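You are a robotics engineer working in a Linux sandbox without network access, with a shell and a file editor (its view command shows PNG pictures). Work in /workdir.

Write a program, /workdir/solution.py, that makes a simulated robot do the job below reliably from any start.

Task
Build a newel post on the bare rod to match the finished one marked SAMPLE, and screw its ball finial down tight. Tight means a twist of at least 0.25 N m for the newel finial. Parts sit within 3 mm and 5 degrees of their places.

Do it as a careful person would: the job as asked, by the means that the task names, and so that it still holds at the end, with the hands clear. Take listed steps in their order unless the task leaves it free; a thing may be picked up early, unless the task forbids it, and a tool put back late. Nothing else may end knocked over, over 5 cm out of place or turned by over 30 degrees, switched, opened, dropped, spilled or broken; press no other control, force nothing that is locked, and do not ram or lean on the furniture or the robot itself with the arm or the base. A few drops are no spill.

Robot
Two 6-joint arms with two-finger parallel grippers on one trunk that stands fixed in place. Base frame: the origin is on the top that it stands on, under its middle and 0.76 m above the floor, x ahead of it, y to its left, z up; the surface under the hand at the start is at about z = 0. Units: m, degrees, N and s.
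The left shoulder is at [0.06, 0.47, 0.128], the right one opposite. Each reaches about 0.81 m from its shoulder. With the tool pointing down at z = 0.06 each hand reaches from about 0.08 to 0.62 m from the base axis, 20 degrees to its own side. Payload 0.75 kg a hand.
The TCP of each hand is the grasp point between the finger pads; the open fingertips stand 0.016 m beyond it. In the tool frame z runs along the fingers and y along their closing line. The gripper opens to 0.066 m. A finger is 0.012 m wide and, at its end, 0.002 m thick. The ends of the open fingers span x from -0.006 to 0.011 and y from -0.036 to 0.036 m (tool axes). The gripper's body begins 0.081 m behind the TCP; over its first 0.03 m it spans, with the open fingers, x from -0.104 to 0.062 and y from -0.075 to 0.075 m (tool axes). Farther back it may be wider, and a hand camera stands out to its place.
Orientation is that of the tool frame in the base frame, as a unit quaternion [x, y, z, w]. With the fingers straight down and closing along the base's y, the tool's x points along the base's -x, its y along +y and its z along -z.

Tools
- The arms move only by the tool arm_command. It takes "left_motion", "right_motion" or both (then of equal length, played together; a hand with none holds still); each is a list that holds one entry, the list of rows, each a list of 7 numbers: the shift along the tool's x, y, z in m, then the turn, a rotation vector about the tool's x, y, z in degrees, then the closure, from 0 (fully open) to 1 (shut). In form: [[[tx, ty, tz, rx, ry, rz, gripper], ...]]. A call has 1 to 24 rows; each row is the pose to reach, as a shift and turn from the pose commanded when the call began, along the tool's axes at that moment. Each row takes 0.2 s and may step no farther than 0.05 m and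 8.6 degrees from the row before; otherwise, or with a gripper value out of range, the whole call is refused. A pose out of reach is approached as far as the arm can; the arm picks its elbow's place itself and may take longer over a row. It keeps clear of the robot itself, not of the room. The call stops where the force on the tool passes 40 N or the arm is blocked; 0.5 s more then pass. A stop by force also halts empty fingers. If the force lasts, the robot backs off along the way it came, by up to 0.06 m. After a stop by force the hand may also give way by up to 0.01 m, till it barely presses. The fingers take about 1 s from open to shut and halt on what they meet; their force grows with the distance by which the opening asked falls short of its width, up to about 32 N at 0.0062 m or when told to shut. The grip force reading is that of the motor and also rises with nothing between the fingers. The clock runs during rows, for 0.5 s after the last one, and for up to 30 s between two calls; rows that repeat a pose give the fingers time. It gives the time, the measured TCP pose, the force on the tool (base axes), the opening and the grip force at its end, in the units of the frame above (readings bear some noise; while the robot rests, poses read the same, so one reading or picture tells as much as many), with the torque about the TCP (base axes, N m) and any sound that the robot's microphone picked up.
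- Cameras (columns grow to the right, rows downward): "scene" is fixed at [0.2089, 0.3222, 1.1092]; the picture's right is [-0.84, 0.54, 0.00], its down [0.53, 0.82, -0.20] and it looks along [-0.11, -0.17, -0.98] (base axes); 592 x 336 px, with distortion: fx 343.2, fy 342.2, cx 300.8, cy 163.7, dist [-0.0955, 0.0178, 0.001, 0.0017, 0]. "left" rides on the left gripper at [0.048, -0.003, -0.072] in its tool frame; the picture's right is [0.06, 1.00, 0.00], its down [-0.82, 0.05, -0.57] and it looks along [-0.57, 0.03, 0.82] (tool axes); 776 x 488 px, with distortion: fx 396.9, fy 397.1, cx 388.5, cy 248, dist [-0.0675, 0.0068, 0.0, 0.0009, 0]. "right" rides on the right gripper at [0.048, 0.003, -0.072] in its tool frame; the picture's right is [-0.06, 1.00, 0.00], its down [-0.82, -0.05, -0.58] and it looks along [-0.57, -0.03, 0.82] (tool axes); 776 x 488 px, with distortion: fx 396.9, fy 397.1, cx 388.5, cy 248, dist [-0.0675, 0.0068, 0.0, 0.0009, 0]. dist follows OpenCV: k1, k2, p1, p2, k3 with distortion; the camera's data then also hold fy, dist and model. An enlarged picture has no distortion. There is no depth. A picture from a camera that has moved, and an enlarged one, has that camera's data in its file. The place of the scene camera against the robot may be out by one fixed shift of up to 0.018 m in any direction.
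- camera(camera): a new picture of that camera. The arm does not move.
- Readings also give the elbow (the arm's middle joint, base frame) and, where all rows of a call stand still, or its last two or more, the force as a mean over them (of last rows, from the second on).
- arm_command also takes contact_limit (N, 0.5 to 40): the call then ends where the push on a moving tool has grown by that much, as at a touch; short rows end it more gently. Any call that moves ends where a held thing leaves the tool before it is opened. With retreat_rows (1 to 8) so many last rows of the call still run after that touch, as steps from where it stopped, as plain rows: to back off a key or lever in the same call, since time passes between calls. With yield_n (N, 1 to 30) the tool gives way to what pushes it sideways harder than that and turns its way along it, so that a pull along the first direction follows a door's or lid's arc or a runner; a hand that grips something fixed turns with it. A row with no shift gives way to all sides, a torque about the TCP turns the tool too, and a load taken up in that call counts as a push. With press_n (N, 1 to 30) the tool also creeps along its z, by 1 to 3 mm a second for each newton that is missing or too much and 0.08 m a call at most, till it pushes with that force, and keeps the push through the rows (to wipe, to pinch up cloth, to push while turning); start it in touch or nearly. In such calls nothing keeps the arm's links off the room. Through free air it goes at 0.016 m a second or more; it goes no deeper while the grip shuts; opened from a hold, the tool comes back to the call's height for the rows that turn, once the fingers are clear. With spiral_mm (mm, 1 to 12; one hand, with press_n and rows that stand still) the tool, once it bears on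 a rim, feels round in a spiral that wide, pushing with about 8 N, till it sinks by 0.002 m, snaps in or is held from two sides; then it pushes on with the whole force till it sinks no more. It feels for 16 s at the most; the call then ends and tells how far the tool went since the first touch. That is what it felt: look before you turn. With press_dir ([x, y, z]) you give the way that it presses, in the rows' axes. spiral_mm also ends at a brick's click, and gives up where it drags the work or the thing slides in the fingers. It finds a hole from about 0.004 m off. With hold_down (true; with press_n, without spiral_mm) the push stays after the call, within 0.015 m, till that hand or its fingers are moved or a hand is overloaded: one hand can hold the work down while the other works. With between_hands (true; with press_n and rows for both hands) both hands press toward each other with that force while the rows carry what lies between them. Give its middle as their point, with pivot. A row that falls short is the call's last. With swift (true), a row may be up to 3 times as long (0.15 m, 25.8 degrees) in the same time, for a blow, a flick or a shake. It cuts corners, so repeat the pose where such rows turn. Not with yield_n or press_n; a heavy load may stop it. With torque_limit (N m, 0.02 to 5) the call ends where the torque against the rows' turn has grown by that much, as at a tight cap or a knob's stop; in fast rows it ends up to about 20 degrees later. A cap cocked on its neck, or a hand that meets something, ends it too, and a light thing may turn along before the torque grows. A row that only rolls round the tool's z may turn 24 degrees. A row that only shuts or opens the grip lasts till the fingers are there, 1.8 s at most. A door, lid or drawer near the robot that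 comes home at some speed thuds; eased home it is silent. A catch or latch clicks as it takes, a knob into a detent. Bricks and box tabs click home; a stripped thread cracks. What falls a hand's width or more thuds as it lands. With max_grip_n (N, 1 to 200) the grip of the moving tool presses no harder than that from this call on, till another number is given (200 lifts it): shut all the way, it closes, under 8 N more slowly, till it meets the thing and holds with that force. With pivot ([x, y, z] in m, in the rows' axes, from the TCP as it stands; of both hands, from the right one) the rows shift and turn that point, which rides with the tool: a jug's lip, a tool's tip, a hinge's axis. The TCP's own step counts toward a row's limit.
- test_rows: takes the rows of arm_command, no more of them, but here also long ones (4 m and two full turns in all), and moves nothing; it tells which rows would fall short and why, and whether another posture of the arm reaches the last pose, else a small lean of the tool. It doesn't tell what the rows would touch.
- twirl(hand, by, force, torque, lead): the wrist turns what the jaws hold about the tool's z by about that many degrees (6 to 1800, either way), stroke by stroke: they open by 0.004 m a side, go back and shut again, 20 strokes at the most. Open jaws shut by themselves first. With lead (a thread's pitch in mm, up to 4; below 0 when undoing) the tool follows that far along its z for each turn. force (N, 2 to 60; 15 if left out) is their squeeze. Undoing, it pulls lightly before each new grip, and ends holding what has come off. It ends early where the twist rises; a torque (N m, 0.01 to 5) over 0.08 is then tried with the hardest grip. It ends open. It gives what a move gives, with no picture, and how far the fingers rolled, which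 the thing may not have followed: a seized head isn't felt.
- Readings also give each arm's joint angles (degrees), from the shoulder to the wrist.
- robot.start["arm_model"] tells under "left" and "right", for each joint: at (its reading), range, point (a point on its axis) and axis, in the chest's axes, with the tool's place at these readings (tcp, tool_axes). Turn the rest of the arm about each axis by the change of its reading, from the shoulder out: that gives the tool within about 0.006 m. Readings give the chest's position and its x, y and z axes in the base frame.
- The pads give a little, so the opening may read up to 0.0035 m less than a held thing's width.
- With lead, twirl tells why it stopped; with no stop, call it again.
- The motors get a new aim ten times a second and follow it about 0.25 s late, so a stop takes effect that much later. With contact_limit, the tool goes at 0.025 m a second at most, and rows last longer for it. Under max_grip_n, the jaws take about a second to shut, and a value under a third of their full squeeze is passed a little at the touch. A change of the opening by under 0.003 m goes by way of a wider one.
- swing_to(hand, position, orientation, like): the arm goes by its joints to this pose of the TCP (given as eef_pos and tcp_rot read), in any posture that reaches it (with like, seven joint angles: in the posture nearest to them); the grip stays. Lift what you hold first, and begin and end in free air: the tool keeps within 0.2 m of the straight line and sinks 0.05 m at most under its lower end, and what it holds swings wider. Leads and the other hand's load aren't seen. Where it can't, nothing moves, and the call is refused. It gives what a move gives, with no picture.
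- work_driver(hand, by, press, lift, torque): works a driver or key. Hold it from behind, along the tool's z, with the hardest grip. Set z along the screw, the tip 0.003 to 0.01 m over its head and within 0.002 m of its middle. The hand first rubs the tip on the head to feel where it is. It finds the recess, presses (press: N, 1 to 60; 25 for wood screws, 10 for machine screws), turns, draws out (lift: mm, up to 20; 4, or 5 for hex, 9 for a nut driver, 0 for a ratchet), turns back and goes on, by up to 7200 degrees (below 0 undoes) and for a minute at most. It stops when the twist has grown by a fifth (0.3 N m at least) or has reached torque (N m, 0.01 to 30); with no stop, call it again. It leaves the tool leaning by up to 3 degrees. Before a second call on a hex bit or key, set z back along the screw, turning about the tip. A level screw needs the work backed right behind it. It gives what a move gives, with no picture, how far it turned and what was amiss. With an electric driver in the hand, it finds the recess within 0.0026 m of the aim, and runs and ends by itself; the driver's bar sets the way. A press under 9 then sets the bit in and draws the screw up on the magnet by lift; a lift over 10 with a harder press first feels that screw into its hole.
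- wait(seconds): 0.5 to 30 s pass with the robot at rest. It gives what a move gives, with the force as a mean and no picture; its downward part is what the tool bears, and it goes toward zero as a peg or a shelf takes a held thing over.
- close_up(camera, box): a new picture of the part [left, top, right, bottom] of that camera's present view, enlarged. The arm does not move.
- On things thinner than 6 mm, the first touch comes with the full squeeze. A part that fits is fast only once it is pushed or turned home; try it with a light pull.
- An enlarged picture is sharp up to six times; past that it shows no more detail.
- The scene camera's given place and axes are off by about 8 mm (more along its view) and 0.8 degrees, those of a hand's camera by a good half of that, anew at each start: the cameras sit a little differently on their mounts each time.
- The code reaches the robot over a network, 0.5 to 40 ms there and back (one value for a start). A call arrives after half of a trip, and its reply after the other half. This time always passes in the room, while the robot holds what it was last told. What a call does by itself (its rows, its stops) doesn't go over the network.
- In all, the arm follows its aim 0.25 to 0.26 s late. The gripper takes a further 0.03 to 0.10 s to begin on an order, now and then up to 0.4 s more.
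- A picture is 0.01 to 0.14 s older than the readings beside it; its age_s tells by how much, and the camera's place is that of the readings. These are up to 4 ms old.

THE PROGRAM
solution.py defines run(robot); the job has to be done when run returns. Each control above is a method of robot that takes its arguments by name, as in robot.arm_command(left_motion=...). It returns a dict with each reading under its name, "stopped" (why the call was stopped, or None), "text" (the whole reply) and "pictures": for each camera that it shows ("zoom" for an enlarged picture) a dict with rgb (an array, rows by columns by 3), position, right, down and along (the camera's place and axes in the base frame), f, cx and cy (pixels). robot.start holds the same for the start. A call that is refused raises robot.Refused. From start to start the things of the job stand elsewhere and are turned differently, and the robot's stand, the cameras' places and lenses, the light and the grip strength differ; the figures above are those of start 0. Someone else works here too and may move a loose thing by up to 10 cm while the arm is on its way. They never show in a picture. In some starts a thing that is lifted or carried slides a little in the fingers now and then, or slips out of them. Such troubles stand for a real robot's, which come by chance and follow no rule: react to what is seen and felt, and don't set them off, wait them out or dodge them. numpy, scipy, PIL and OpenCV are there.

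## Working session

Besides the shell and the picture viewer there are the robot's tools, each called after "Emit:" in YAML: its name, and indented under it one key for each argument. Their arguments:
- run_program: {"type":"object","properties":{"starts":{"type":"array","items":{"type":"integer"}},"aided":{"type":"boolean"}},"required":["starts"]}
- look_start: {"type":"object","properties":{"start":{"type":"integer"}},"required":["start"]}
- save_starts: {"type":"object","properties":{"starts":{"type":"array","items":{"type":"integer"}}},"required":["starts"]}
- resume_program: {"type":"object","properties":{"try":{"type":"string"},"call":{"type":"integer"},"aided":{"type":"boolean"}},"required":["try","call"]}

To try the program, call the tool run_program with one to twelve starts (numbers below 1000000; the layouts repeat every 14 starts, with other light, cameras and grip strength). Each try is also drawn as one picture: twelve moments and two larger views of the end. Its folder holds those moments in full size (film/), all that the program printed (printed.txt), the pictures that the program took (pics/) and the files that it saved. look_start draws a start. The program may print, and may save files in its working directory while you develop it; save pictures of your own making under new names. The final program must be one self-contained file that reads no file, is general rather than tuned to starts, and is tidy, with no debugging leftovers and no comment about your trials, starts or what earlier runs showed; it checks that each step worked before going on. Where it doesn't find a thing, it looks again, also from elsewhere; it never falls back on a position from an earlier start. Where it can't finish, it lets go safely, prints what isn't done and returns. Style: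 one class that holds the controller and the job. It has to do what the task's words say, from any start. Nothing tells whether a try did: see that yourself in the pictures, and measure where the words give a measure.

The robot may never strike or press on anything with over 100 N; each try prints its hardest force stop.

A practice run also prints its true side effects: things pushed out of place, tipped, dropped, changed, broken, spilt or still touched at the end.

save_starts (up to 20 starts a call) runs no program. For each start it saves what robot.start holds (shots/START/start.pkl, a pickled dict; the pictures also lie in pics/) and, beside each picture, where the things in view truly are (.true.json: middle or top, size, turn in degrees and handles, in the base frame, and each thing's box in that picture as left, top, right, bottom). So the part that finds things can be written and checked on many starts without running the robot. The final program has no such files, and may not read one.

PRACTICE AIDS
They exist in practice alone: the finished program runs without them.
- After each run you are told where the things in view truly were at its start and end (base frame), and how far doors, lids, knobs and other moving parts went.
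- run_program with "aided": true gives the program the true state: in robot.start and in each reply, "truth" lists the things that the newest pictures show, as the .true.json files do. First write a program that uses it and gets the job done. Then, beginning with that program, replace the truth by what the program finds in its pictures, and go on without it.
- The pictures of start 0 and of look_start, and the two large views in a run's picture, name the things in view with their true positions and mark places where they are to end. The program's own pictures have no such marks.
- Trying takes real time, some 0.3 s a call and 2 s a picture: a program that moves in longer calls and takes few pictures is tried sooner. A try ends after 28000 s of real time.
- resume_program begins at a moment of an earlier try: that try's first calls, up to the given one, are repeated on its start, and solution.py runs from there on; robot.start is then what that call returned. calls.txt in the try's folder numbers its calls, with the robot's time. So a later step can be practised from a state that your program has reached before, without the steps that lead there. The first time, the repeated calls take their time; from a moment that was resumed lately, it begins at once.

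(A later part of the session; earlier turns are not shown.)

View /workdir/v.png

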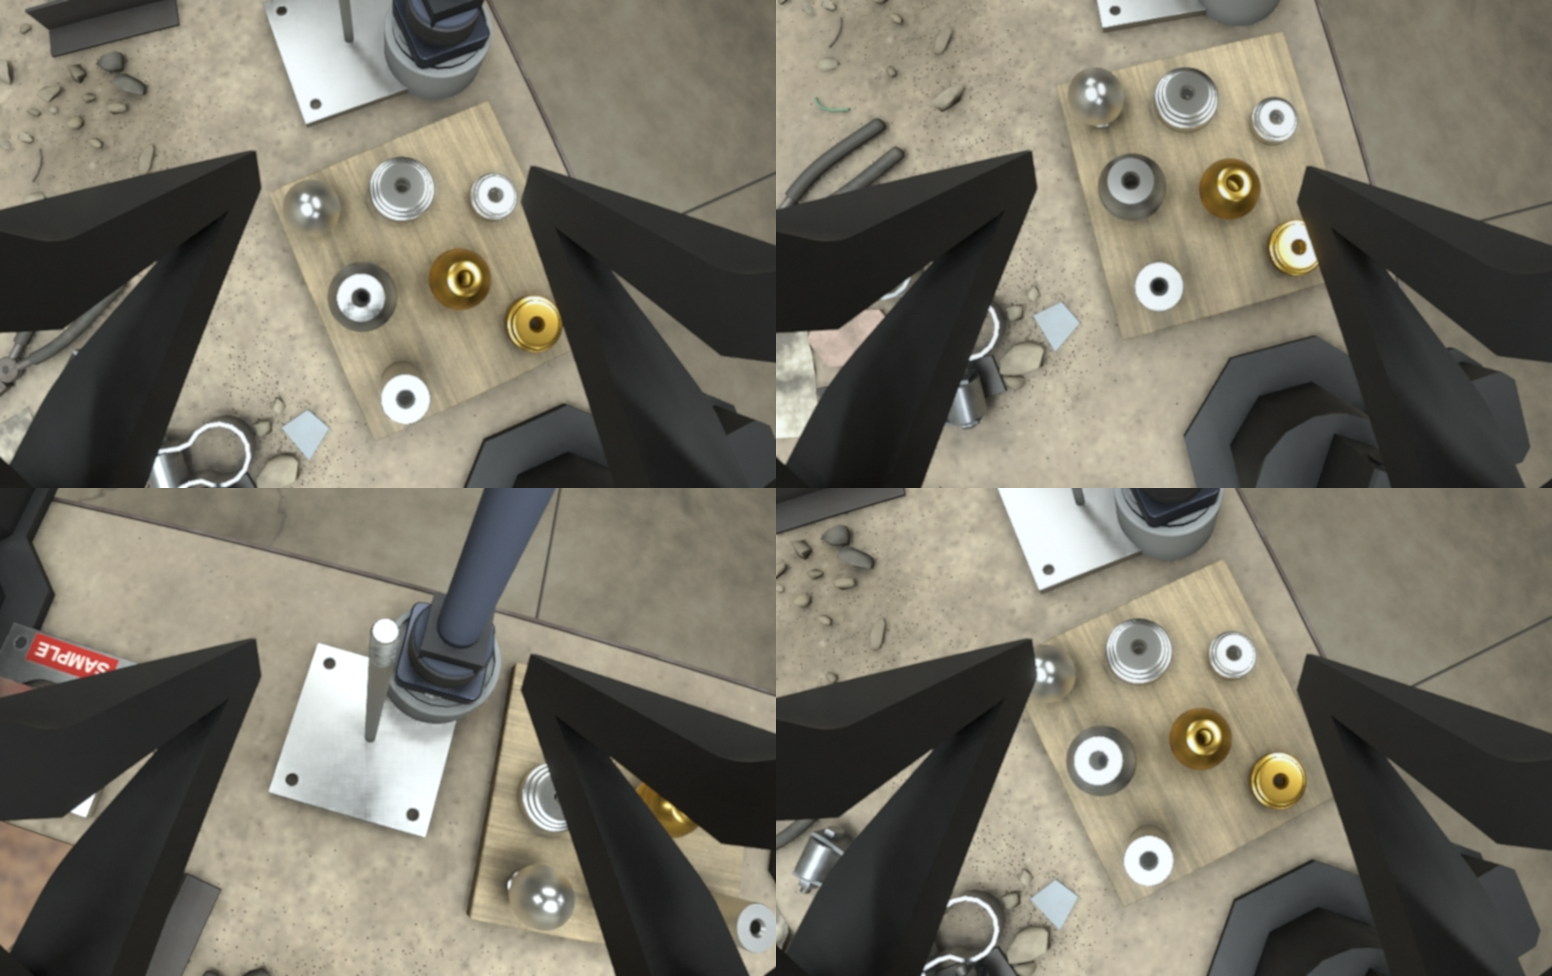

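```bash
cd /workdir && wc -l src/*.py && cat src/a_head.py
```

```text
  268 src/a_head.py
  527 src/b_vision.py
  344 src/c_ctrl.py
  586 src/d_job.py
    3 src/z_tail.py
 1728 total
"""Build a newel post on the bare rod to match the sample, and screw its finial tight.

One hand carries the parts with its fingers leaning, so that its camera looks straight down
and the rod passes the gripper while a part is lowered to its seat. The hand that reaches
over the rod upright then turns the finial down. Lengths are in metres, angles in degrees.
"""
import contextlib
import functools
import itertools
from types import SimpleNamespace

import cv2
import numpy as np
from scipy.optimize import least_squares, linear_sum_assignment
from scipy.spatial.distance import cdist
from scipy.spatial.transform import Rotation

UP = np.array([0.0, 0.0, 1.0])

# The arm: link lengths, joint ranges, and how far a joint rests from its command.
ELBOW_OFFSET, UPPER_ARM, FOREARM, WRIST_TO_TCP, LINK_RADIUS = 0.06, 0.30, 0.30, 0.20, 0.033
LEAST_REACH = 0.188
JOINT_LOW = np.array([-175.0, -104.0, 2.0, -175.0, -105.0, -175.0])
JOINT_HIGH = np.array([175.0, 70.0, 178.0, 175.0, 126.0, 175.0])
JOINT_PLAY = np.array([0.13, 0.92, 0.50, 0.13, 0.20, 0.18])
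JOINT_SAG = np.array([0.0, -1.13, -0.45, 0.0, 0.0, 0.0])
JOINT_SCATTER = np.array([0.09, 0.14, 0.21, 0.16, 0.18, 0.14])
SAG_PER_METRE = np.array([0.4, 3.0, 2.0, 1.0, 1.0, 1.0])
FULL_OPENING = 0.066
PAD_X = 0.0025
PINCH = np.array([PAD_X, 0.0, 0.009])
BALL_DEPTH = 0.006

# The robot's own mast and arm bases, as upright cylinders (x, y, radius, top, rounding of the top).
# The mast is taken stouter than it is, since a hand knows its place against it only to a centimetre.
ROBOT_POSTS = [(0.0, 0.0, 0.055, 0.04, 0.0), (0.0, 0.0, 0.042, 0.09, 0.0), (0.0, 0.0, 0.032, 1.0, 0.0),
               (0.06, 0.47, 0.105, 0.025, 0.0), (0.06, 0.47, 0.075, 0.16, 0.0),
               (0.06, -0.47, 0.105, 0.025, 0.0), (0.06, -0.47, 0.075, 0.16, 0.0)]

# Outline of a fingertip in tool axes (y from the inner face), as the hand camera sees it.
FINGER_OUTLINE = np.array([[0.0147, 0.0050, -0.010], [0.0077, 0.0002, 0.016],
                           [-0.0027, 0.0002, 0.016], [-0.0096, 0.0019, -0.006]])

# The foot plate with its rod, and the board that the parts wait on.
PLATE_HALF, PLATE_TOP, FIRST_SEAT, BOLT_OFFSET, BOLT_RADIUS = 0.07, 0.008, 0.010, 0.0542, 0.0054
ROD_RADIUS, ROD_TIP_RADIUS, ROD_TOP, TIP_POINTS = 0.005, 0.004, 0.237, 24
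BOARD_TOP, BORE_RIM, POST_RADIUS = 0.015, 0.0075, 0.03
THREAD_PITCH, THREAD_START, FINIAL_START, TIGHT_TORQUE = 0.0015, 0.2153, 0.234, 0.25

# The lean of the fingers that lets the rod pass the gripper, how high over the rod a part arrives,
# and a height that clears both posts.
THREADING_LEAN, HOVER, CLEAR_HEIGHT = 44, 0.04, 0.36
ATTEMPTS = 6

# Views of the plate as (distance, lean, twist), and how far the six joints and a camera's mount may be out.
CALIBRATION_VIEWS = [(0.41, 40, 25), (0.38, 45, 70), (0.37, 25, 45)]
CALIBRATION_DOUBT = np.array([1.4, 0.7, 0.7, 3.0, 3.0, 3.0, 0.4, 0.4, 0.4])

# Lengths of confirmed edge that hint at a part, and that leave no doubt of it.
FAINT, PLAIN = 0.046, 0.06

# Where a hand looks for things on its own side of the bench, the nearest place first.
SEARCH_SPOTS = [(0.12, 0.17), (0.14, 0.28), (0.2, 0.05), (0.26, 0.22), (0.06, 0.14), (0.3, 0.0)]

# Where it looks for a part, one view after the other, from where the part was last.
SURVEY_OFFSETS = np.array([(0, 0, 0), (0, 0, 0), (0.05, 0.05, 0), (-0.1, 0, 0), (0.12, 0, 0), (0, -0.12, 0),
                           (0, 0.12, 0)])


def turned_part(outline, circles, grip, brass=False):
    """A part of revolution: outline and crisp circles as (radius, height), and where to hold it.

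    Its crown is the height of the point that shows best from above.
    """
    outline = np.array(outline, float)
    return SimpleNamespace(outline=outline, circles=circles, grip=grip, brass=brass,
                           radius=outline[:, 0].max(), height=outline[-1, 1],
                           crown=outline[-1, 1] if circles else grip)


def ball_outline(radius, middle, latitude):
    """Outline of a ball from this latitude up to its top."""
    angles = np.radians(np.linspace(latitude, 90, 21))
    return list(zip(radius * np.cos(angles), middle + radius * np.sin(angles)))


FINIAL = "finial"
PARTS = {
    "foot cover": turned_part(
        [(0.030, 0.0003), (0.030, 0.0140), (0.0263, 0.0144), (0.0263, 0.0181), (0.0225, 0.0185),
         (0.0225, 0.022)], [(BORE_RIM, 0.022), (0.0222, 0.022), (0.026, 0.0182)], 0.009),
    "tube": turned_part(
        [(0.019, 0.0), (0.019, 0.055)], [(BORE_RIM, 0.055), (0.019, 0.055)], 0.035),
    "collar": turned_part(
        [(0.0255, 0.0003), (0.0255, 0.0128), (0.0217, 0.0132), (0.0217, 0.016)],
        [(BORE_RIM, 0.016), (0.0214, 0.016)], 0.009, brass=True),
    "urn": turned_part(
        [(0.018, 0.0), (0.0172, 0.005), (0.0142, 0.011), (0.021, 0.0183), (0.0275, 0.029), (0.0288, 0.036),
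         (0.0288, 0.040), (0.0257, 0.0465), (0.018, 0.053), (0.018, 0.060)],
        [(BORE_RIM, 0.060), (0.018, 0.060)], 0.037),
    "bead": turned_part(
        [(0.0135, 0.0), (0.0186, 0.004), (0.0223, 0.009), (0.0242, 0.0135), (0.026, 0.0165), (0.0249, 0.0198),
         (0.0267, 0.023), (0.0249, 0.0262), (0.026, 0.0295), (0.0242, 0.0325), (0.0223, 0.037), (0.0186, 0.042),
         (0.0135, 0.046)], [(BORE_RIM, 0.046)], 0.023, brass=True),
    "neck ring": turned_part(
        [(0.022, 0.0003), (0.022, 0.0128), (0.0187, 0.0132), (0.0187, 0.016)],
        [(BORE_RIM, 0.016), (0.0184, 0.016)], 0.009),
    FINIAL: turned_part(
        [(0.0152, 0.0), (0.0152, 0.0068), (0.0122, 0.008)] + ball_outline(0.0236, 0.0357, -61),
        [], 0.0357),
}


def top_of(stack):
    """The height that these parts come to on the plate."""
    return FIRST_SEAT + sum(PARTS[name].height for name in stack)


def stacked(stack):
    """The rod with these parts on it, from the plate up, as one part."""
    outlines = [PARTS[name].outline * [1, 0.9999] + [0, top_of(stack[:i])] for i, name in enumerate(stack)]
    if FINIAL not in stack:
        outlines.append([(ROD_RADIUS, top_of(stack)), (ROD_RADIUS, ROD_TOP)])
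    return turned_part(np.vstack(outlines), [], 0.0)


# ---------------------------------------------------------------- geometry

def turn(axis, degrees):
    """The rotation matrix about the x, y or z axis."""
    i, j = {"x": (1, 2), "y": (2, 0), "z": (0, 1)}[axis]
    matrix = np.eye(3)
    matrix[i, i] = matrix[j, j] = np.cos(np.radians(degrees))
    matrix[j, i] = np.sin(np.radians(degrees))
    matrix[i, j] = -matrix[j, i]
    return matrix


def from_rotvec(degrees):
    return Rotation.from_rotvec(degrees, degrees=True).as_matrix()


def to_rotvec(matrix):
    return Rotation.from_matrix(matrix).as_rotvec(degrees=True)


def unit(vector):
    return vector / (np.linalg.norm(vector, axis=-1, keepdims=True) + 1e-12)


def level_distance(a, b):
    return np.hypot(*(a[:2] - b[:2]))


def heading(azimuth):
    return np.array([np.cos(np.radians(azimuth)), np.sin(np.radians(azimuth)), 0.0])


def bearing(vector):
    return np.degrees(np.arctan2(vector[1], vector[0]))


def fan(step, widest):
    """Angles to both sides of 0, the smallest first."""
    return sorted(range(-widest, widest + 1, step), key=abs)


def straight_line(start, end, step, angle):
    """Poses on the straight way between two poses, at most this step and this angle apart."""
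    spin = to_rotvec(start[1].T @ end[1])
    count = int(max(np.linalg.norm(end[0] - start[0]) / step, np.linalg.norm(spin) / angle)) + 1
    return [(start[0] + (end[0] - start[0]) * t, start[1] @ from_rotvec(spin * t))
            for t in np.arange(1, count + 1) / count]


def leaning_tool(azimuth, lean):
    """Tool axes with level jaws, the fingers leaning toward the azimuth and the camera on top."""
    return turn("z", azimuth) @ turn("y", 180 - lean) @ turn("z", 180)


def tool_angles(tool):
    """The azimuth and the lean of a tool with level jaws."""
    azimuth = bearing(np.cross(UP, tool[:, 1]))
    return azimuth, np.degrees(np.arctan2(tool[:, 2] @ heading(azimuth), -tool[2, 2]))


def forward_kinematics(arm, q):
    axes = turn("z", arm.sense * q[0]) @ turn("y", q[1])
    point = arm.shoulder + axes @ [ELBOW_OFFSET, 0, UPPER_ARM]
    axes = axes @ turn("y", q[2])
    point = point + FOREARM * axes[:, 2]
    axes = axes @ turn("z", arm.sense * q[3]) @ turn("y", q[4]) @ turn("z", arm.sense * q[5])
    return point + WRIST_TO_TCP * axes[:, 2], axes


def inverse_kinematics(arm, point, axes, margin=0.0):
    """Joint angles with the wrist bent forward, or None where the pose is out of reach."""
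    wrist = point - WRIST_TO_TCP * axes[:, 2] - arm.shoulder
    reach, upper = np.linalg.norm(wrist), np.hypot(ELBOW_OFFSET, UPPER_ARM)
    if reach > upper + FOREARM - 0.001 - 0.002 * margin:
        return None
    crook = np.degrees(np.arctan2(ELBOW_OFFSET, UPPER_ARM))
    at_shoulder = np.degrees(np.arccos((upper**2 + reach**2 - FOREARM**2) / (2 * upper * reach)))
    at_elbow = np.degrees(np.arccos((upper**2 + FOREARM**2 - reach**2) / (2 * upper * FOREARM)))
    waist = bearing(wrist)
    shoulder = np.degrees(np.arctan2(np.hypot(*wrist[:2]), wrist[2])) - at_shoulder - crook
    elbow = 180 - at_elbow + crook
    rest = (turn("z", waist) @ turn("y", shoulder + elbow)).T @ axes
    q = np.array([arm.sense * waist, shoulder, elbow, arm.sense * bearing(rest[:, 2]),
                  np.degrees(np.arccos(np.clip(rest[2, 2], -1, 1))),
                  arm.sense * bearing([-rest[2, 0], rest[2, 1]])])
    return q if np.all(q > JOINT_LOW + margin) and np.all(q < JOINT_HIGH - margin) else None


def box_points(x, y, z, counts):
    grids = [np.linspace(*span, count) for span, count in zip((x, y, z), counts)]
    return np.stack(np.meshgrid(*grids), -1).reshape(-1, 3)


def surface_points(part):
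    """Points on a cylinder round the part, in its own axes."""
    return np.array([part.radius * heading(angle) + height * UP
                     for angle in range(0, 360, 30) for height in (0, part.height)])


@functools.cache
def finger_points(opening):
    """Points over both fingers, in tool axes."""
    points = [(x, side * (opening / 2 + y), 0.016 - 0.068 * t)
              for t in np.linspace(0, 1, 9) for side in (-1, 1)
              for x in (-0.003 - 0.023 * t, PAD_X, 0.008 + 0.020 * t)
              for y in (0.004 * t, 0.003 + 0.010 * t + 0.014 * t * t)]
    roots = [box_points((-0.022, 0.022), (side * opening / 2, side * (opening / 2 + 0.028)),
                        (-0.081, -0.05), (3, 3, 3)) for side in (-1, 1)]
    return np.vstack([points] + roots)


HAND_BODY = np.vstack([
    box_points((-0.032, 0.024), (-0.075, 0.075), (-0.111, -0.081), (4, 11, 2)),
    box_points((-0.035, 0.024), (-0.035, 0.035), (-0.23, -0.11), (3, 4, 7)),
    box_points((0.044, 0.062), (-0.012, 0.012), (-0.090, -0.070), (2, 3, 2)),
    [(x, y, z) for y in (-0.023, 0.0, 0.023)
     for x, z in ((-0.103, -0.094), (-0.113, -0.116), (-0.084, -0.103), (-0.064, -0.112))]])


def link_points(arm, q):
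    """Points along the middle of the upper arm and the forearm."""
    upper = turn("z", arm.sense * q[0]) @ turn("y", q[1])
    elbow = arm.shoulder + upper @ [ELBOW_OFFSET, 0, UPPER_ARM]
    return np.vstack([arm.shoulder + np.outer(np.linspace(0.15, UPPER_ARM, 6), upper[:, 2]),
                      elbow + np.outer(np.linspace(0, FOREARM, 11), (upper @ turn("y", q[2]))[:, 2])])


def gap_to_posts(points, posts):
    """Least distance from the points to upright cylinders given as (x, y, radius, top, rounding)."""
    x, y, radius, top, rounding = np.asarray(posts, float).T
    sideways = np.hypot(points[:, :1] - x, points[:, 1:2] - y) - radius + rounding
    above = points[:, 2:] - top + rounding
    outside = np.hypot(np.maximum(sideways, 0), np.maximum(above, 0))
    return (outside + np.minimum(np.maximum(sideways, above), 0) - rounding).min()


def cylinder_round(name, foot):
    """An upright cylinder that takes in a standing part."""
    part = PARTS[name]
    return (*foot[:2], part.radius, foot[2] + part.height, part.radius if name == FINIAL else 0.0)
```

```bash
cd /workdir && cat src/c_ctrl.py
```

```text
# ---------------------------------------------------------------- the controller and the job

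@contextlib.contextmanager
def noting_setback():
    """Report a step that failed, and go on after it."""
    try:
        yield
    except RuntimeError as trouble:
        print(f"Setback: {trouble}.")


class NewelBuilder:
    """Drives the robot and builds the post. A step that fails raises RuntimeError."""

    def __init__(self, robot):
        self.robot = robot
        self.readings = robot.start
        self.arms = [self.describe_arm(hand) for hand in ("left", "right")]
        self.rod = None             # where the plate with the rod was seen last
        self.sample = None          # where the sample stands
        self.order = list(PARTS)    # the sample's parts from the bottom up, once it has been read
        self.loose = {}             # where the parts that are still to be fitted stand
        self.last_seen = {}         # about where each part was last, on the bench or in a hand
        self.stack = []             # the parts on the rod, from the bottom up

    def describe_arm(self, hand):
        model, picture = self.robot.start["arm_model"][hand], self.robot.start["pictures"][hand]
        tcp, tool = np.array(self.readings[hand + "_eef_pos"]), np.array(model["tool_axes"]).T
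        shoulder = np.add(self.readings["chest position"], model["point"][1])
        camera = make_view(picture)
        return SimpleNamespace(
            hand=hand, shoulder=shoulder, side=np.sign(shoulder[1]), sense=np.sign(model["axis"][0][2]),
            command=(tcp, tool), closure=0.0, trend=np.zeros(6), offsets=np.zeros(6),
            lag=np.stack([JOINT_SAG, JOINT_PLAY], 1),
            lag_doubt=np.array([np.diag([0.2, 0.03 + 0.15 * play]) ** 2 for play in JOINT_PLAY]),
            mount=tool.T @ (camera.position - tcp), mount_axes=tool.T @ camera.axes,
            mount_twist=np.zeros(3), post=None, backdrop=None, held=None)

    def other(self, arm):
        return self.arms[arm is self.arms[0]]

    def nearest_arm(self, point):
        return min(self.arms, key=lambda arm: np.linalg.norm(arm.shoulder - point))

    # ------------------------------------------------------------ commanding the soft arms

    def call(self, control, **arguments):
        try:
            reply = getattr(self.robot, control)(**arguments)
        except self.robot.Refused as refusal:
            raise RuntimeError(f"{control} was refused: {refusal}") from refusal
        if "left_eef_pos" in reply:
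            self.readings = reply
        return reply

    def reading(self, arm, name):
        return np.array(self.readings[f"{arm.hand}_{name}"], float)

    def joints(self, arm):
        """The joint readings, made finer with the TCP reading."""
        coarse = np.delete(self.reading(arm, "joint angles"), 2)
        fine = inverse_kinematics(arm, self.reading(arm, "eef_pos"), forward_kinematics(arm, coarse)[1])
        return fine if fine is not None and np.abs(fine - coarse).max() < 2 else coarse

    def pose(self, arm):
        """Where the TCP truly is, as far as the calibration knows."""
        return forward_kinematics(arm, self.joints(arm) + arm.offsets)

    def aim(self, arm, q, point, axes):
        """The joint readings of a pose, and the command that gets there from q against friction."""
        goal = inverse_kinematics(arm, point, axes)
        if goal is None:
            raise RuntimeError(f"the {arm.hand} arm can't reach {np.round(point, 3)}")
        goal = goal - arm.offsets
        arm.trend = np.where(np.abs(goal - q) > 0.03, np.sign(goal - q), arm.trend)
        return goal, goal + arm.lag[:, 0] + arm.trend * arm.lag[:, 1]

    def learn_lag(self, arm, before):
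        """Update each joint's sag and play from the move just made, as a Kalman filter does."""
        q, commanded = self.joints(arm), inverse_kinematics(arm, *arm.command)
        if commanded is None or np.abs(commanded - q).max() > 12:
            return
        for joint, (lag, doubt) in enumerate(zip(arm.lag, arm.lag_doubt)):
            share = np.array([1.0, arm.trend[joint]])
            surprise = commanded[joint] - q[joint] - share @ lag
            sliding = (q[joint] - before[joint]) * arm.trend[joint] > 0.08
            if sliding or surprise * arm.trend[joint] > 0:
                gain = doubt @ share / (share @ doubt @ share + JOINT_SCATTER[joint] ** 2)
                lag += gain * surprise
                doubt -= np.outer(gain, share @ doubt)

    def doubt_sag(self, arm, distance):
        """The sag changes with the posture, and with the load as if the hand had gone some way."""
        arm.lag_doubt[:, 0, 0] += (distance * SAG_PER_METRE) ** 2 + 0.02**2

    def send(self, arm, poses, **options):
        """Command a run of poses as rows. Gives the reason if the robot stopped short."""
        rows, last = [], arm.command
        for pose in poses:
            rows += straight_line(last, pose, 0.048, 25 if options.get("swift") else 8.3)
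            last = pose
        for first in range(0, len(rows), 24):
            batch, (origin, frame) = rows[first:first + 24], arm.command
            motion = [np.r_[frame.T @ (point - origin), to_rotvec(frame.T @ axes), arm.closure].tolist()
                      for point, axes in batch]
            reply = self.call("arm_command", **{arm.hand + "_motion": [motion]}, **options)
            arm.command = batch[-1]
            if reply["stopped"] or "out of reach" in reply["text"]:
                lag = 0 if reply["stopped"] else arm.lag[:, 0] + arm.trend * arm.lag[:, 1]
                arm.command = forward_kinematics(arm, self.joints(arm) + lag)
                arm.lag_doubt[:, 0, 0] += 0.3**2
                return reply["stopped"] or "a pose was out of reach"
        return None

    def follow(self, arm, path, free=True, **options):
        """Take the true TCP through these poses. Says whether a limit on the torque ended the move.

        In free air the arm's sag is learnt on the way.
        """
        q = start = self.joints(arm)
        commands = []
        for pose in path:
            q, command = self.aim(arm, q, *pose)
            commands.append(forward_kinematics(arm, command))
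        self.doubt_sag(arm, min(np.linalg.norm(path[-1][0] - self.pose(arm)[0]), 0.2))
        stopped = self.send(arm, commands, **options)
        if arm.held:
            name = arm.held.name
            self.last_seen[name] = self.pose(arm)[0]
            if self.reading(arm, "gripper_width") < arm.held.width - 0.008:
                arm.held = None
                raise RuntimeError(f"the {name} slipped out of the fingers")
        if stopped and not ("torque_limit" in options and "torque" in stopped):
            raise RuntimeError(f"the {arm.hand} arm was stopped: {stopped}")
        if free:
            self.learn_lag(arm, start)
        return bool(stopped)

    def move(self, arm, point, axes, step=0.025, **options):
        self.follow(arm, straight_line(self.pose(arm), (point, axes), step, 6.0), **options)

    def settle(self, arm, point, axes, tolerance=0.0007):
        """Move to a pose close by and correct until the readings agree with it sideways."""
        for _ in range(4):
            self.move(arm, point, axes, 0.005)
            if np.linalg.norm((self.pose(arm)[0] - point) * [1, 1, 0.3]) < tolerance:
                break

    def set_jaws(self, arm, opening, force=200):
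        """Open or shut the jaws where the hand is, and give the opening that they come to."""
        arm.closure = float(np.clip(1 - opening / FULL_OPENING, 0, 1))
        self.send(arm, [arm.command] * 4, max_grip_n=force)
        return float(self.reading(arm, "gripper_width"))

    # ------------------------------------------------------------ keeping clear

    def obstacles(self, but=None):
        """Everything known to stand on the bench, as upright cylinders."""
        posts = [cylinder_round(name, place) for name, place in self.loose.items() if name != but]
        if self.sample is not None:
            neck = top_of(PARTS) - PARTS[FINIAL].height
            posts += [(*self.sample[:2], POST_RADIUS, neck, 0.0), cylinder_round(FINIAL, self.sample + neck * UP)]
        if self.rod is not None and but != "post":
            posts += [(*self.rod[:2], ROD_RADIUS, ROD_TOP, 0.0), (*self.rod[:2], POST_RADIUS, top_of(self.stack), 0.0)]
        return np.array(posts + ROBOT_POSTS)

    def room(self, arm, pose, opening=None, but=None):
        """How far the arm, and what it holds, stays from everything else at this pose."""
        q = inverse_kinematics(arm, *pose, margin=3.0)
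        if q is None:
            return -1.0
        opening = (1 - arm.closure) * FULL_OPENING if opening is None else opening
        front = finger_points(arm.held.width if arm.held else opening)
        if arm.held:
            front = np.vstack([front, surface_points(PARTS[arm.held.name]) @ arm.held.axes.T + arm.held.position])
        body, front = (points @ pose[1].T + pose[0] for points in (HAND_BODY, front))
        posts, links = self.obstacles(but), link_points(arm, q)
        other = self.other(arm)
        tcp, tool = self.pose(other)
        neighbour = np.vstack([link_points(other, self.joints(other) + other.offsets), HAND_BODY[::3] @ tool.T + tcp])
        return min(gap_to_posts(body, posts), gap_to_posts(front, posts), body[:, 2].min() - BOARD_TOP,
                   gap_to_posts(links, posts) - LINK_RADIUS, np.linalg.norm(links[-1] - arm.shoulder) - LEAST_REACH,
                   cdist(np.vstack([body, front, links]), neighbour).min() - LINK_RADIUS)

    def travel(self, arm, point, axes):
        """Go by the joints to a pose in free air, in as wide an arc as it takes to keep clear."""
        start, goal = self.joints(arm) + arm.offsets, inverse_kinematics(arm, point, axes)
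        if goal is None:
            raise RuntimeError(f"the {arm.hand} arm can't reach {np.round(point, 3)}")
        t = np.linspace(0, 1, int(np.linalg.norm(goal - start) / 7) + 4)[1:, None]
        wanted = min(0.03, self.room(arm, (point, axes)), max(self.room(arm, self.pose(arm)), 0.01)) - 0.003
        bulges = sorted(itertools.product((0, -15, 15), (0, -10, -25, 15), (0, -15, -35, 20)), key=np.linalg.norm)
        best = None, 0.003
        for bulge in bulges:
            path = [forward_kinematics(arm, q) for q in start + t * (goal - start) + 4 * t * (1 - t) * [*bulge, 0, 0, 0]]
            room = min(self.room(arm, pose) for pose in path)
            best = max(best, (path, room), key=lambda plan: plan[1])
            if room > wanted:
                break
        if best[0] is None:
            raise RuntimeError(f"the {arm.hand} arm has no clear way to {np.round(point, 3)}")
        self.follow(arm, best[0])

    def rise(self, arm, height):
        """Lift the hand straight up to this height, or as far as it reaches."""
        point, axes = self.pose(arm)
        path = straight_line((point, axes), (np.array([*point[:2], max(height, point[2])]), axes), 0.02, 6.0)
        path = list(itertools.takewhile(lambda pose: inverse_kinematics(arm, *pose, margin=3.0) is not None, path))
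        if path:
            self.follow(arm, path)

    def park(self, arm):
        self.travel(arm, np.array([arm.shoulder[0] + 0.3, arm.shoulder[1], CLEAR_HEIGHT]), leaning_tool(180, 0))

    # ------------------------------------------------------------ looking

    def camera_pose(self, arm, q, offsets, twist):
        tcp, tool = forward_kinematics(arm, q + offsets)
        tips = np.array([PAD_X, 0, 0.016])
        mount = tips + from_rotvec(twist) @ (arm.mount - tips)
        return tcp + tool @ mount, tool @ from_rotvec(twist) @ arm.mount_axes

    def calibrated(self, arm, picture):
        """A picture from the hand's camera as a view at its true pose, with the fingers masked."""
        q = self.joints(arm)
        view = make_view(picture, *self.camera_pose(arm, q, arm.offsets, arm.mount_twist))
        view.q, (tcp, tool) = q, self.pose(arm)
        opening = float(self.reading(arm, "gripper_width"))
        for side in (-1, 1):
            outline = FINGER_OUTLINE * [1, side, 1] + [0, side * opening / 2, 0]
            a, b, c, d = project(view, outline @ tool.T + tcp)
            far = 2 * view.focal[0]
            corners = np.array([b + far * unit(a - b), b, c, c + far * unit(d - c)])
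            cv2.fillPoly(view.blind, [corners.round().astype(np.int32)], 1)
        view.blind = cv2.dilate(view.blind, np.ones((9, 9), np.uint8))
        return view

    def look(self, arm):
        return self.calibrated(arm, self.call("camera", camera=arm.hand)["pictures"][arm.hand])

    def box_around(self, arm, point):
        """The part of the hand camera's picture that shows a hand's width around the point."""
        lens = make_view(self.robot.start["pictures"][arm.hand],
                         *self.camera_pose(arm, self.joints(arm), arm.offsets, arm.mount_twist))
        size = np.array(lens.blind.shape[::-1])
        reach = 0.065 * lens.focal[0] / np.linalg.norm(point - lens.position)
        middle = np.clip(project(lens, point), reach, size - reach)
        return [int(edge) for edge in (*(middle - reach), *(middle + reach))]

    def look_closely(self, arm, box):
        view = self.calibrated(arm, self.call("close_up", camera=arm.hand, box=box)["pictures"]["zoom"])
        view.box = box
        return view

    def viewing_pose(self, arm, target, distance, lean, azimuth):
        """The pose whose camera has the target in the middle of its picture."""
        tool = leaning_tool(azimuth, lean)
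        return target - tool @ (arm.mount + distance * arm.mount_axes[:, 2]), tool

    def go_to_first(self, arm, poses, room=0.025):
        """Travel to the first of these poses that has room."""
        pose = next((pose for pose in poses if self.room(arm, pose) > room), None)
        if pose is None:
            raise RuntimeError(f"the {arm.hand} hand has no room to look from")
        self.travel(arm, *pose)

    def look_down(self, arm, target, distance, lean, twist):
        """Look at a place from above, the fingers turned by about `twist` from the arm toward the back."""
        if np.linalg.norm((self.pose(self.other(arm))[0] - target)[:2]) < 0.19:
            self.park(self.other(arm))
        azimuth = bearing(target - arm.shoulder) - arm.side * twist
        self.go_to_first(arm, (self.viewing_pose(arm, target, distance + farther, lean + more, azimuth + change)
                               for more in (0, 10, 20) for farther in (0, 0.04, 0.08) for change in fan(15, 90)))
        return self.look(arm)

    def look_across(self, arm, foot, azimuth):
        """Look at a post from the side, from about this bearing."""
        self.go_to_first(arm, (self.viewing_pose(arm, foot + 0.14 * UP, 0.32, -34, azimuth + change)
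                               for change in fan(10, 120)))
        return self.look(arm)

    # ------------------------------------------------------------ calibrating

    def calibrate(self):
        """Find the arms' joint offsets and their cameras' mounts from three views of the plate each.

        One arm looks before and after the other, so that it shows if the plate is moved meanwhile.
        """
        inner = self.nearest_arm(self.sample)
        outer = self.other(inner)
        for shift in (0, 10, -10):
            sightings = [self.view_plate(arm, distance, lean, twist + shift) for arm, (distance, lean, twist)
                         in zip((outer, outer, inner, inner, inner, outer), 2 * CALIBRATION_VIEWS)]
            for arm in self.arms:
                self.calibrate_mount(arm, [view for viewer, view, _ in sightings if viewer is arm])
            if self.calibrate_joints(sightings):
                return
        raise RuntimeError("the views of the plate don't agree")

    def view_plate(self, arm, distance, lean, twist):
        """Gives the arm, its view of the plate from above, and the plate's fit in that view."""
        for change in (0, 20, -20, 40):
            view = self.look_down(arm, self.rod, distance, lean, twist + change)
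            fit = find_post(view, self.rod, 0.16, self.stack, 4)
            if fit:
                self.rod = fit.position * [1, 1, 0]
                return arm, view, fit
        raise RuntimeError("the plate isn't to be seen from above")

    def calibrate_mount(self, arm, views):
        """Find where the camera sits on the hand from the open fingers, which are dark in every view."""
        darkest = np.minimum(np.max([view.rgb for view in views], axis=0), 110)
        view = make_view(self.robot.start["pictures"][arm.hand], arm.mount, arm.mount_axes, darkest)
        edges = finger_edges(float(self.reading(arm, "gripper_width")))
        shifts = box_points((-0.015, 0.015), (-0.015, 0.015), (-0.015, 0.015), (37, 37, 16)) @ view.axes.T
        shift, _ = best_shift(view, edges, shifts, 3.0)
        fit = fit_pose(view, lambda camera: edges, shift, np.eye(3), 0.003, 0.5, (6, 4, 3, 2), PINCH)
        if fit.support > 0.6:
            arm.mount, arm.mount_axes = fit.axes.T @ (arm.mount - fit.position), fit.axes.T @ arm.mount_axes

    def calibrate_joints(self, sightings):
        """Fit the joints' offsets to views of a plate that stood still. Says whether the views agree."""
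        first = bearing(sightings[0][2].axes[:, 0])

        def misfit(x):
            plate, flat, unknowns = np.array([x[0], x[1], 0]) / 1000, turn("z", x[2]), x[3:].reshape(2, 9)
            errors = [(unknowns / CALIBRATION_DOUBT).ravel()]
            for arm, view, fit in sightings:
                offsets, twist = np.split(unknowns[int(arm is self.arms[1])], [6])
                seen = fit.axes @ turn("z", 90 * np.round((first - bearing(fit.axes[:, 0])) / 90))
                position, axes = self.camera_pose(arm, view.q, offsets, twist)
                errors += [(plate + flat @ seen.T @ (view.position - fit.position) - position) / 0.0015,
                           to_rotvec(flat @ seen.T @ view.axes @ axes.T) / 0.3]
            return np.concatenate(errors)

        best = least_squares(misfit, np.r_[1000 * self.rod[:2], first, np.zeros(18)])
        agreed = np.abs(best.fun).max() < 3.5
        if agreed:
            self.rod = np.array([*best.x[:2], 0]) / 1000
            for arm, unknowns in zip(self.arms, best.x[3:].reshape(2, 9)):
                arm.offsets, arm.mount_twist = np.split(unknowns, [6])
        return agreed
```

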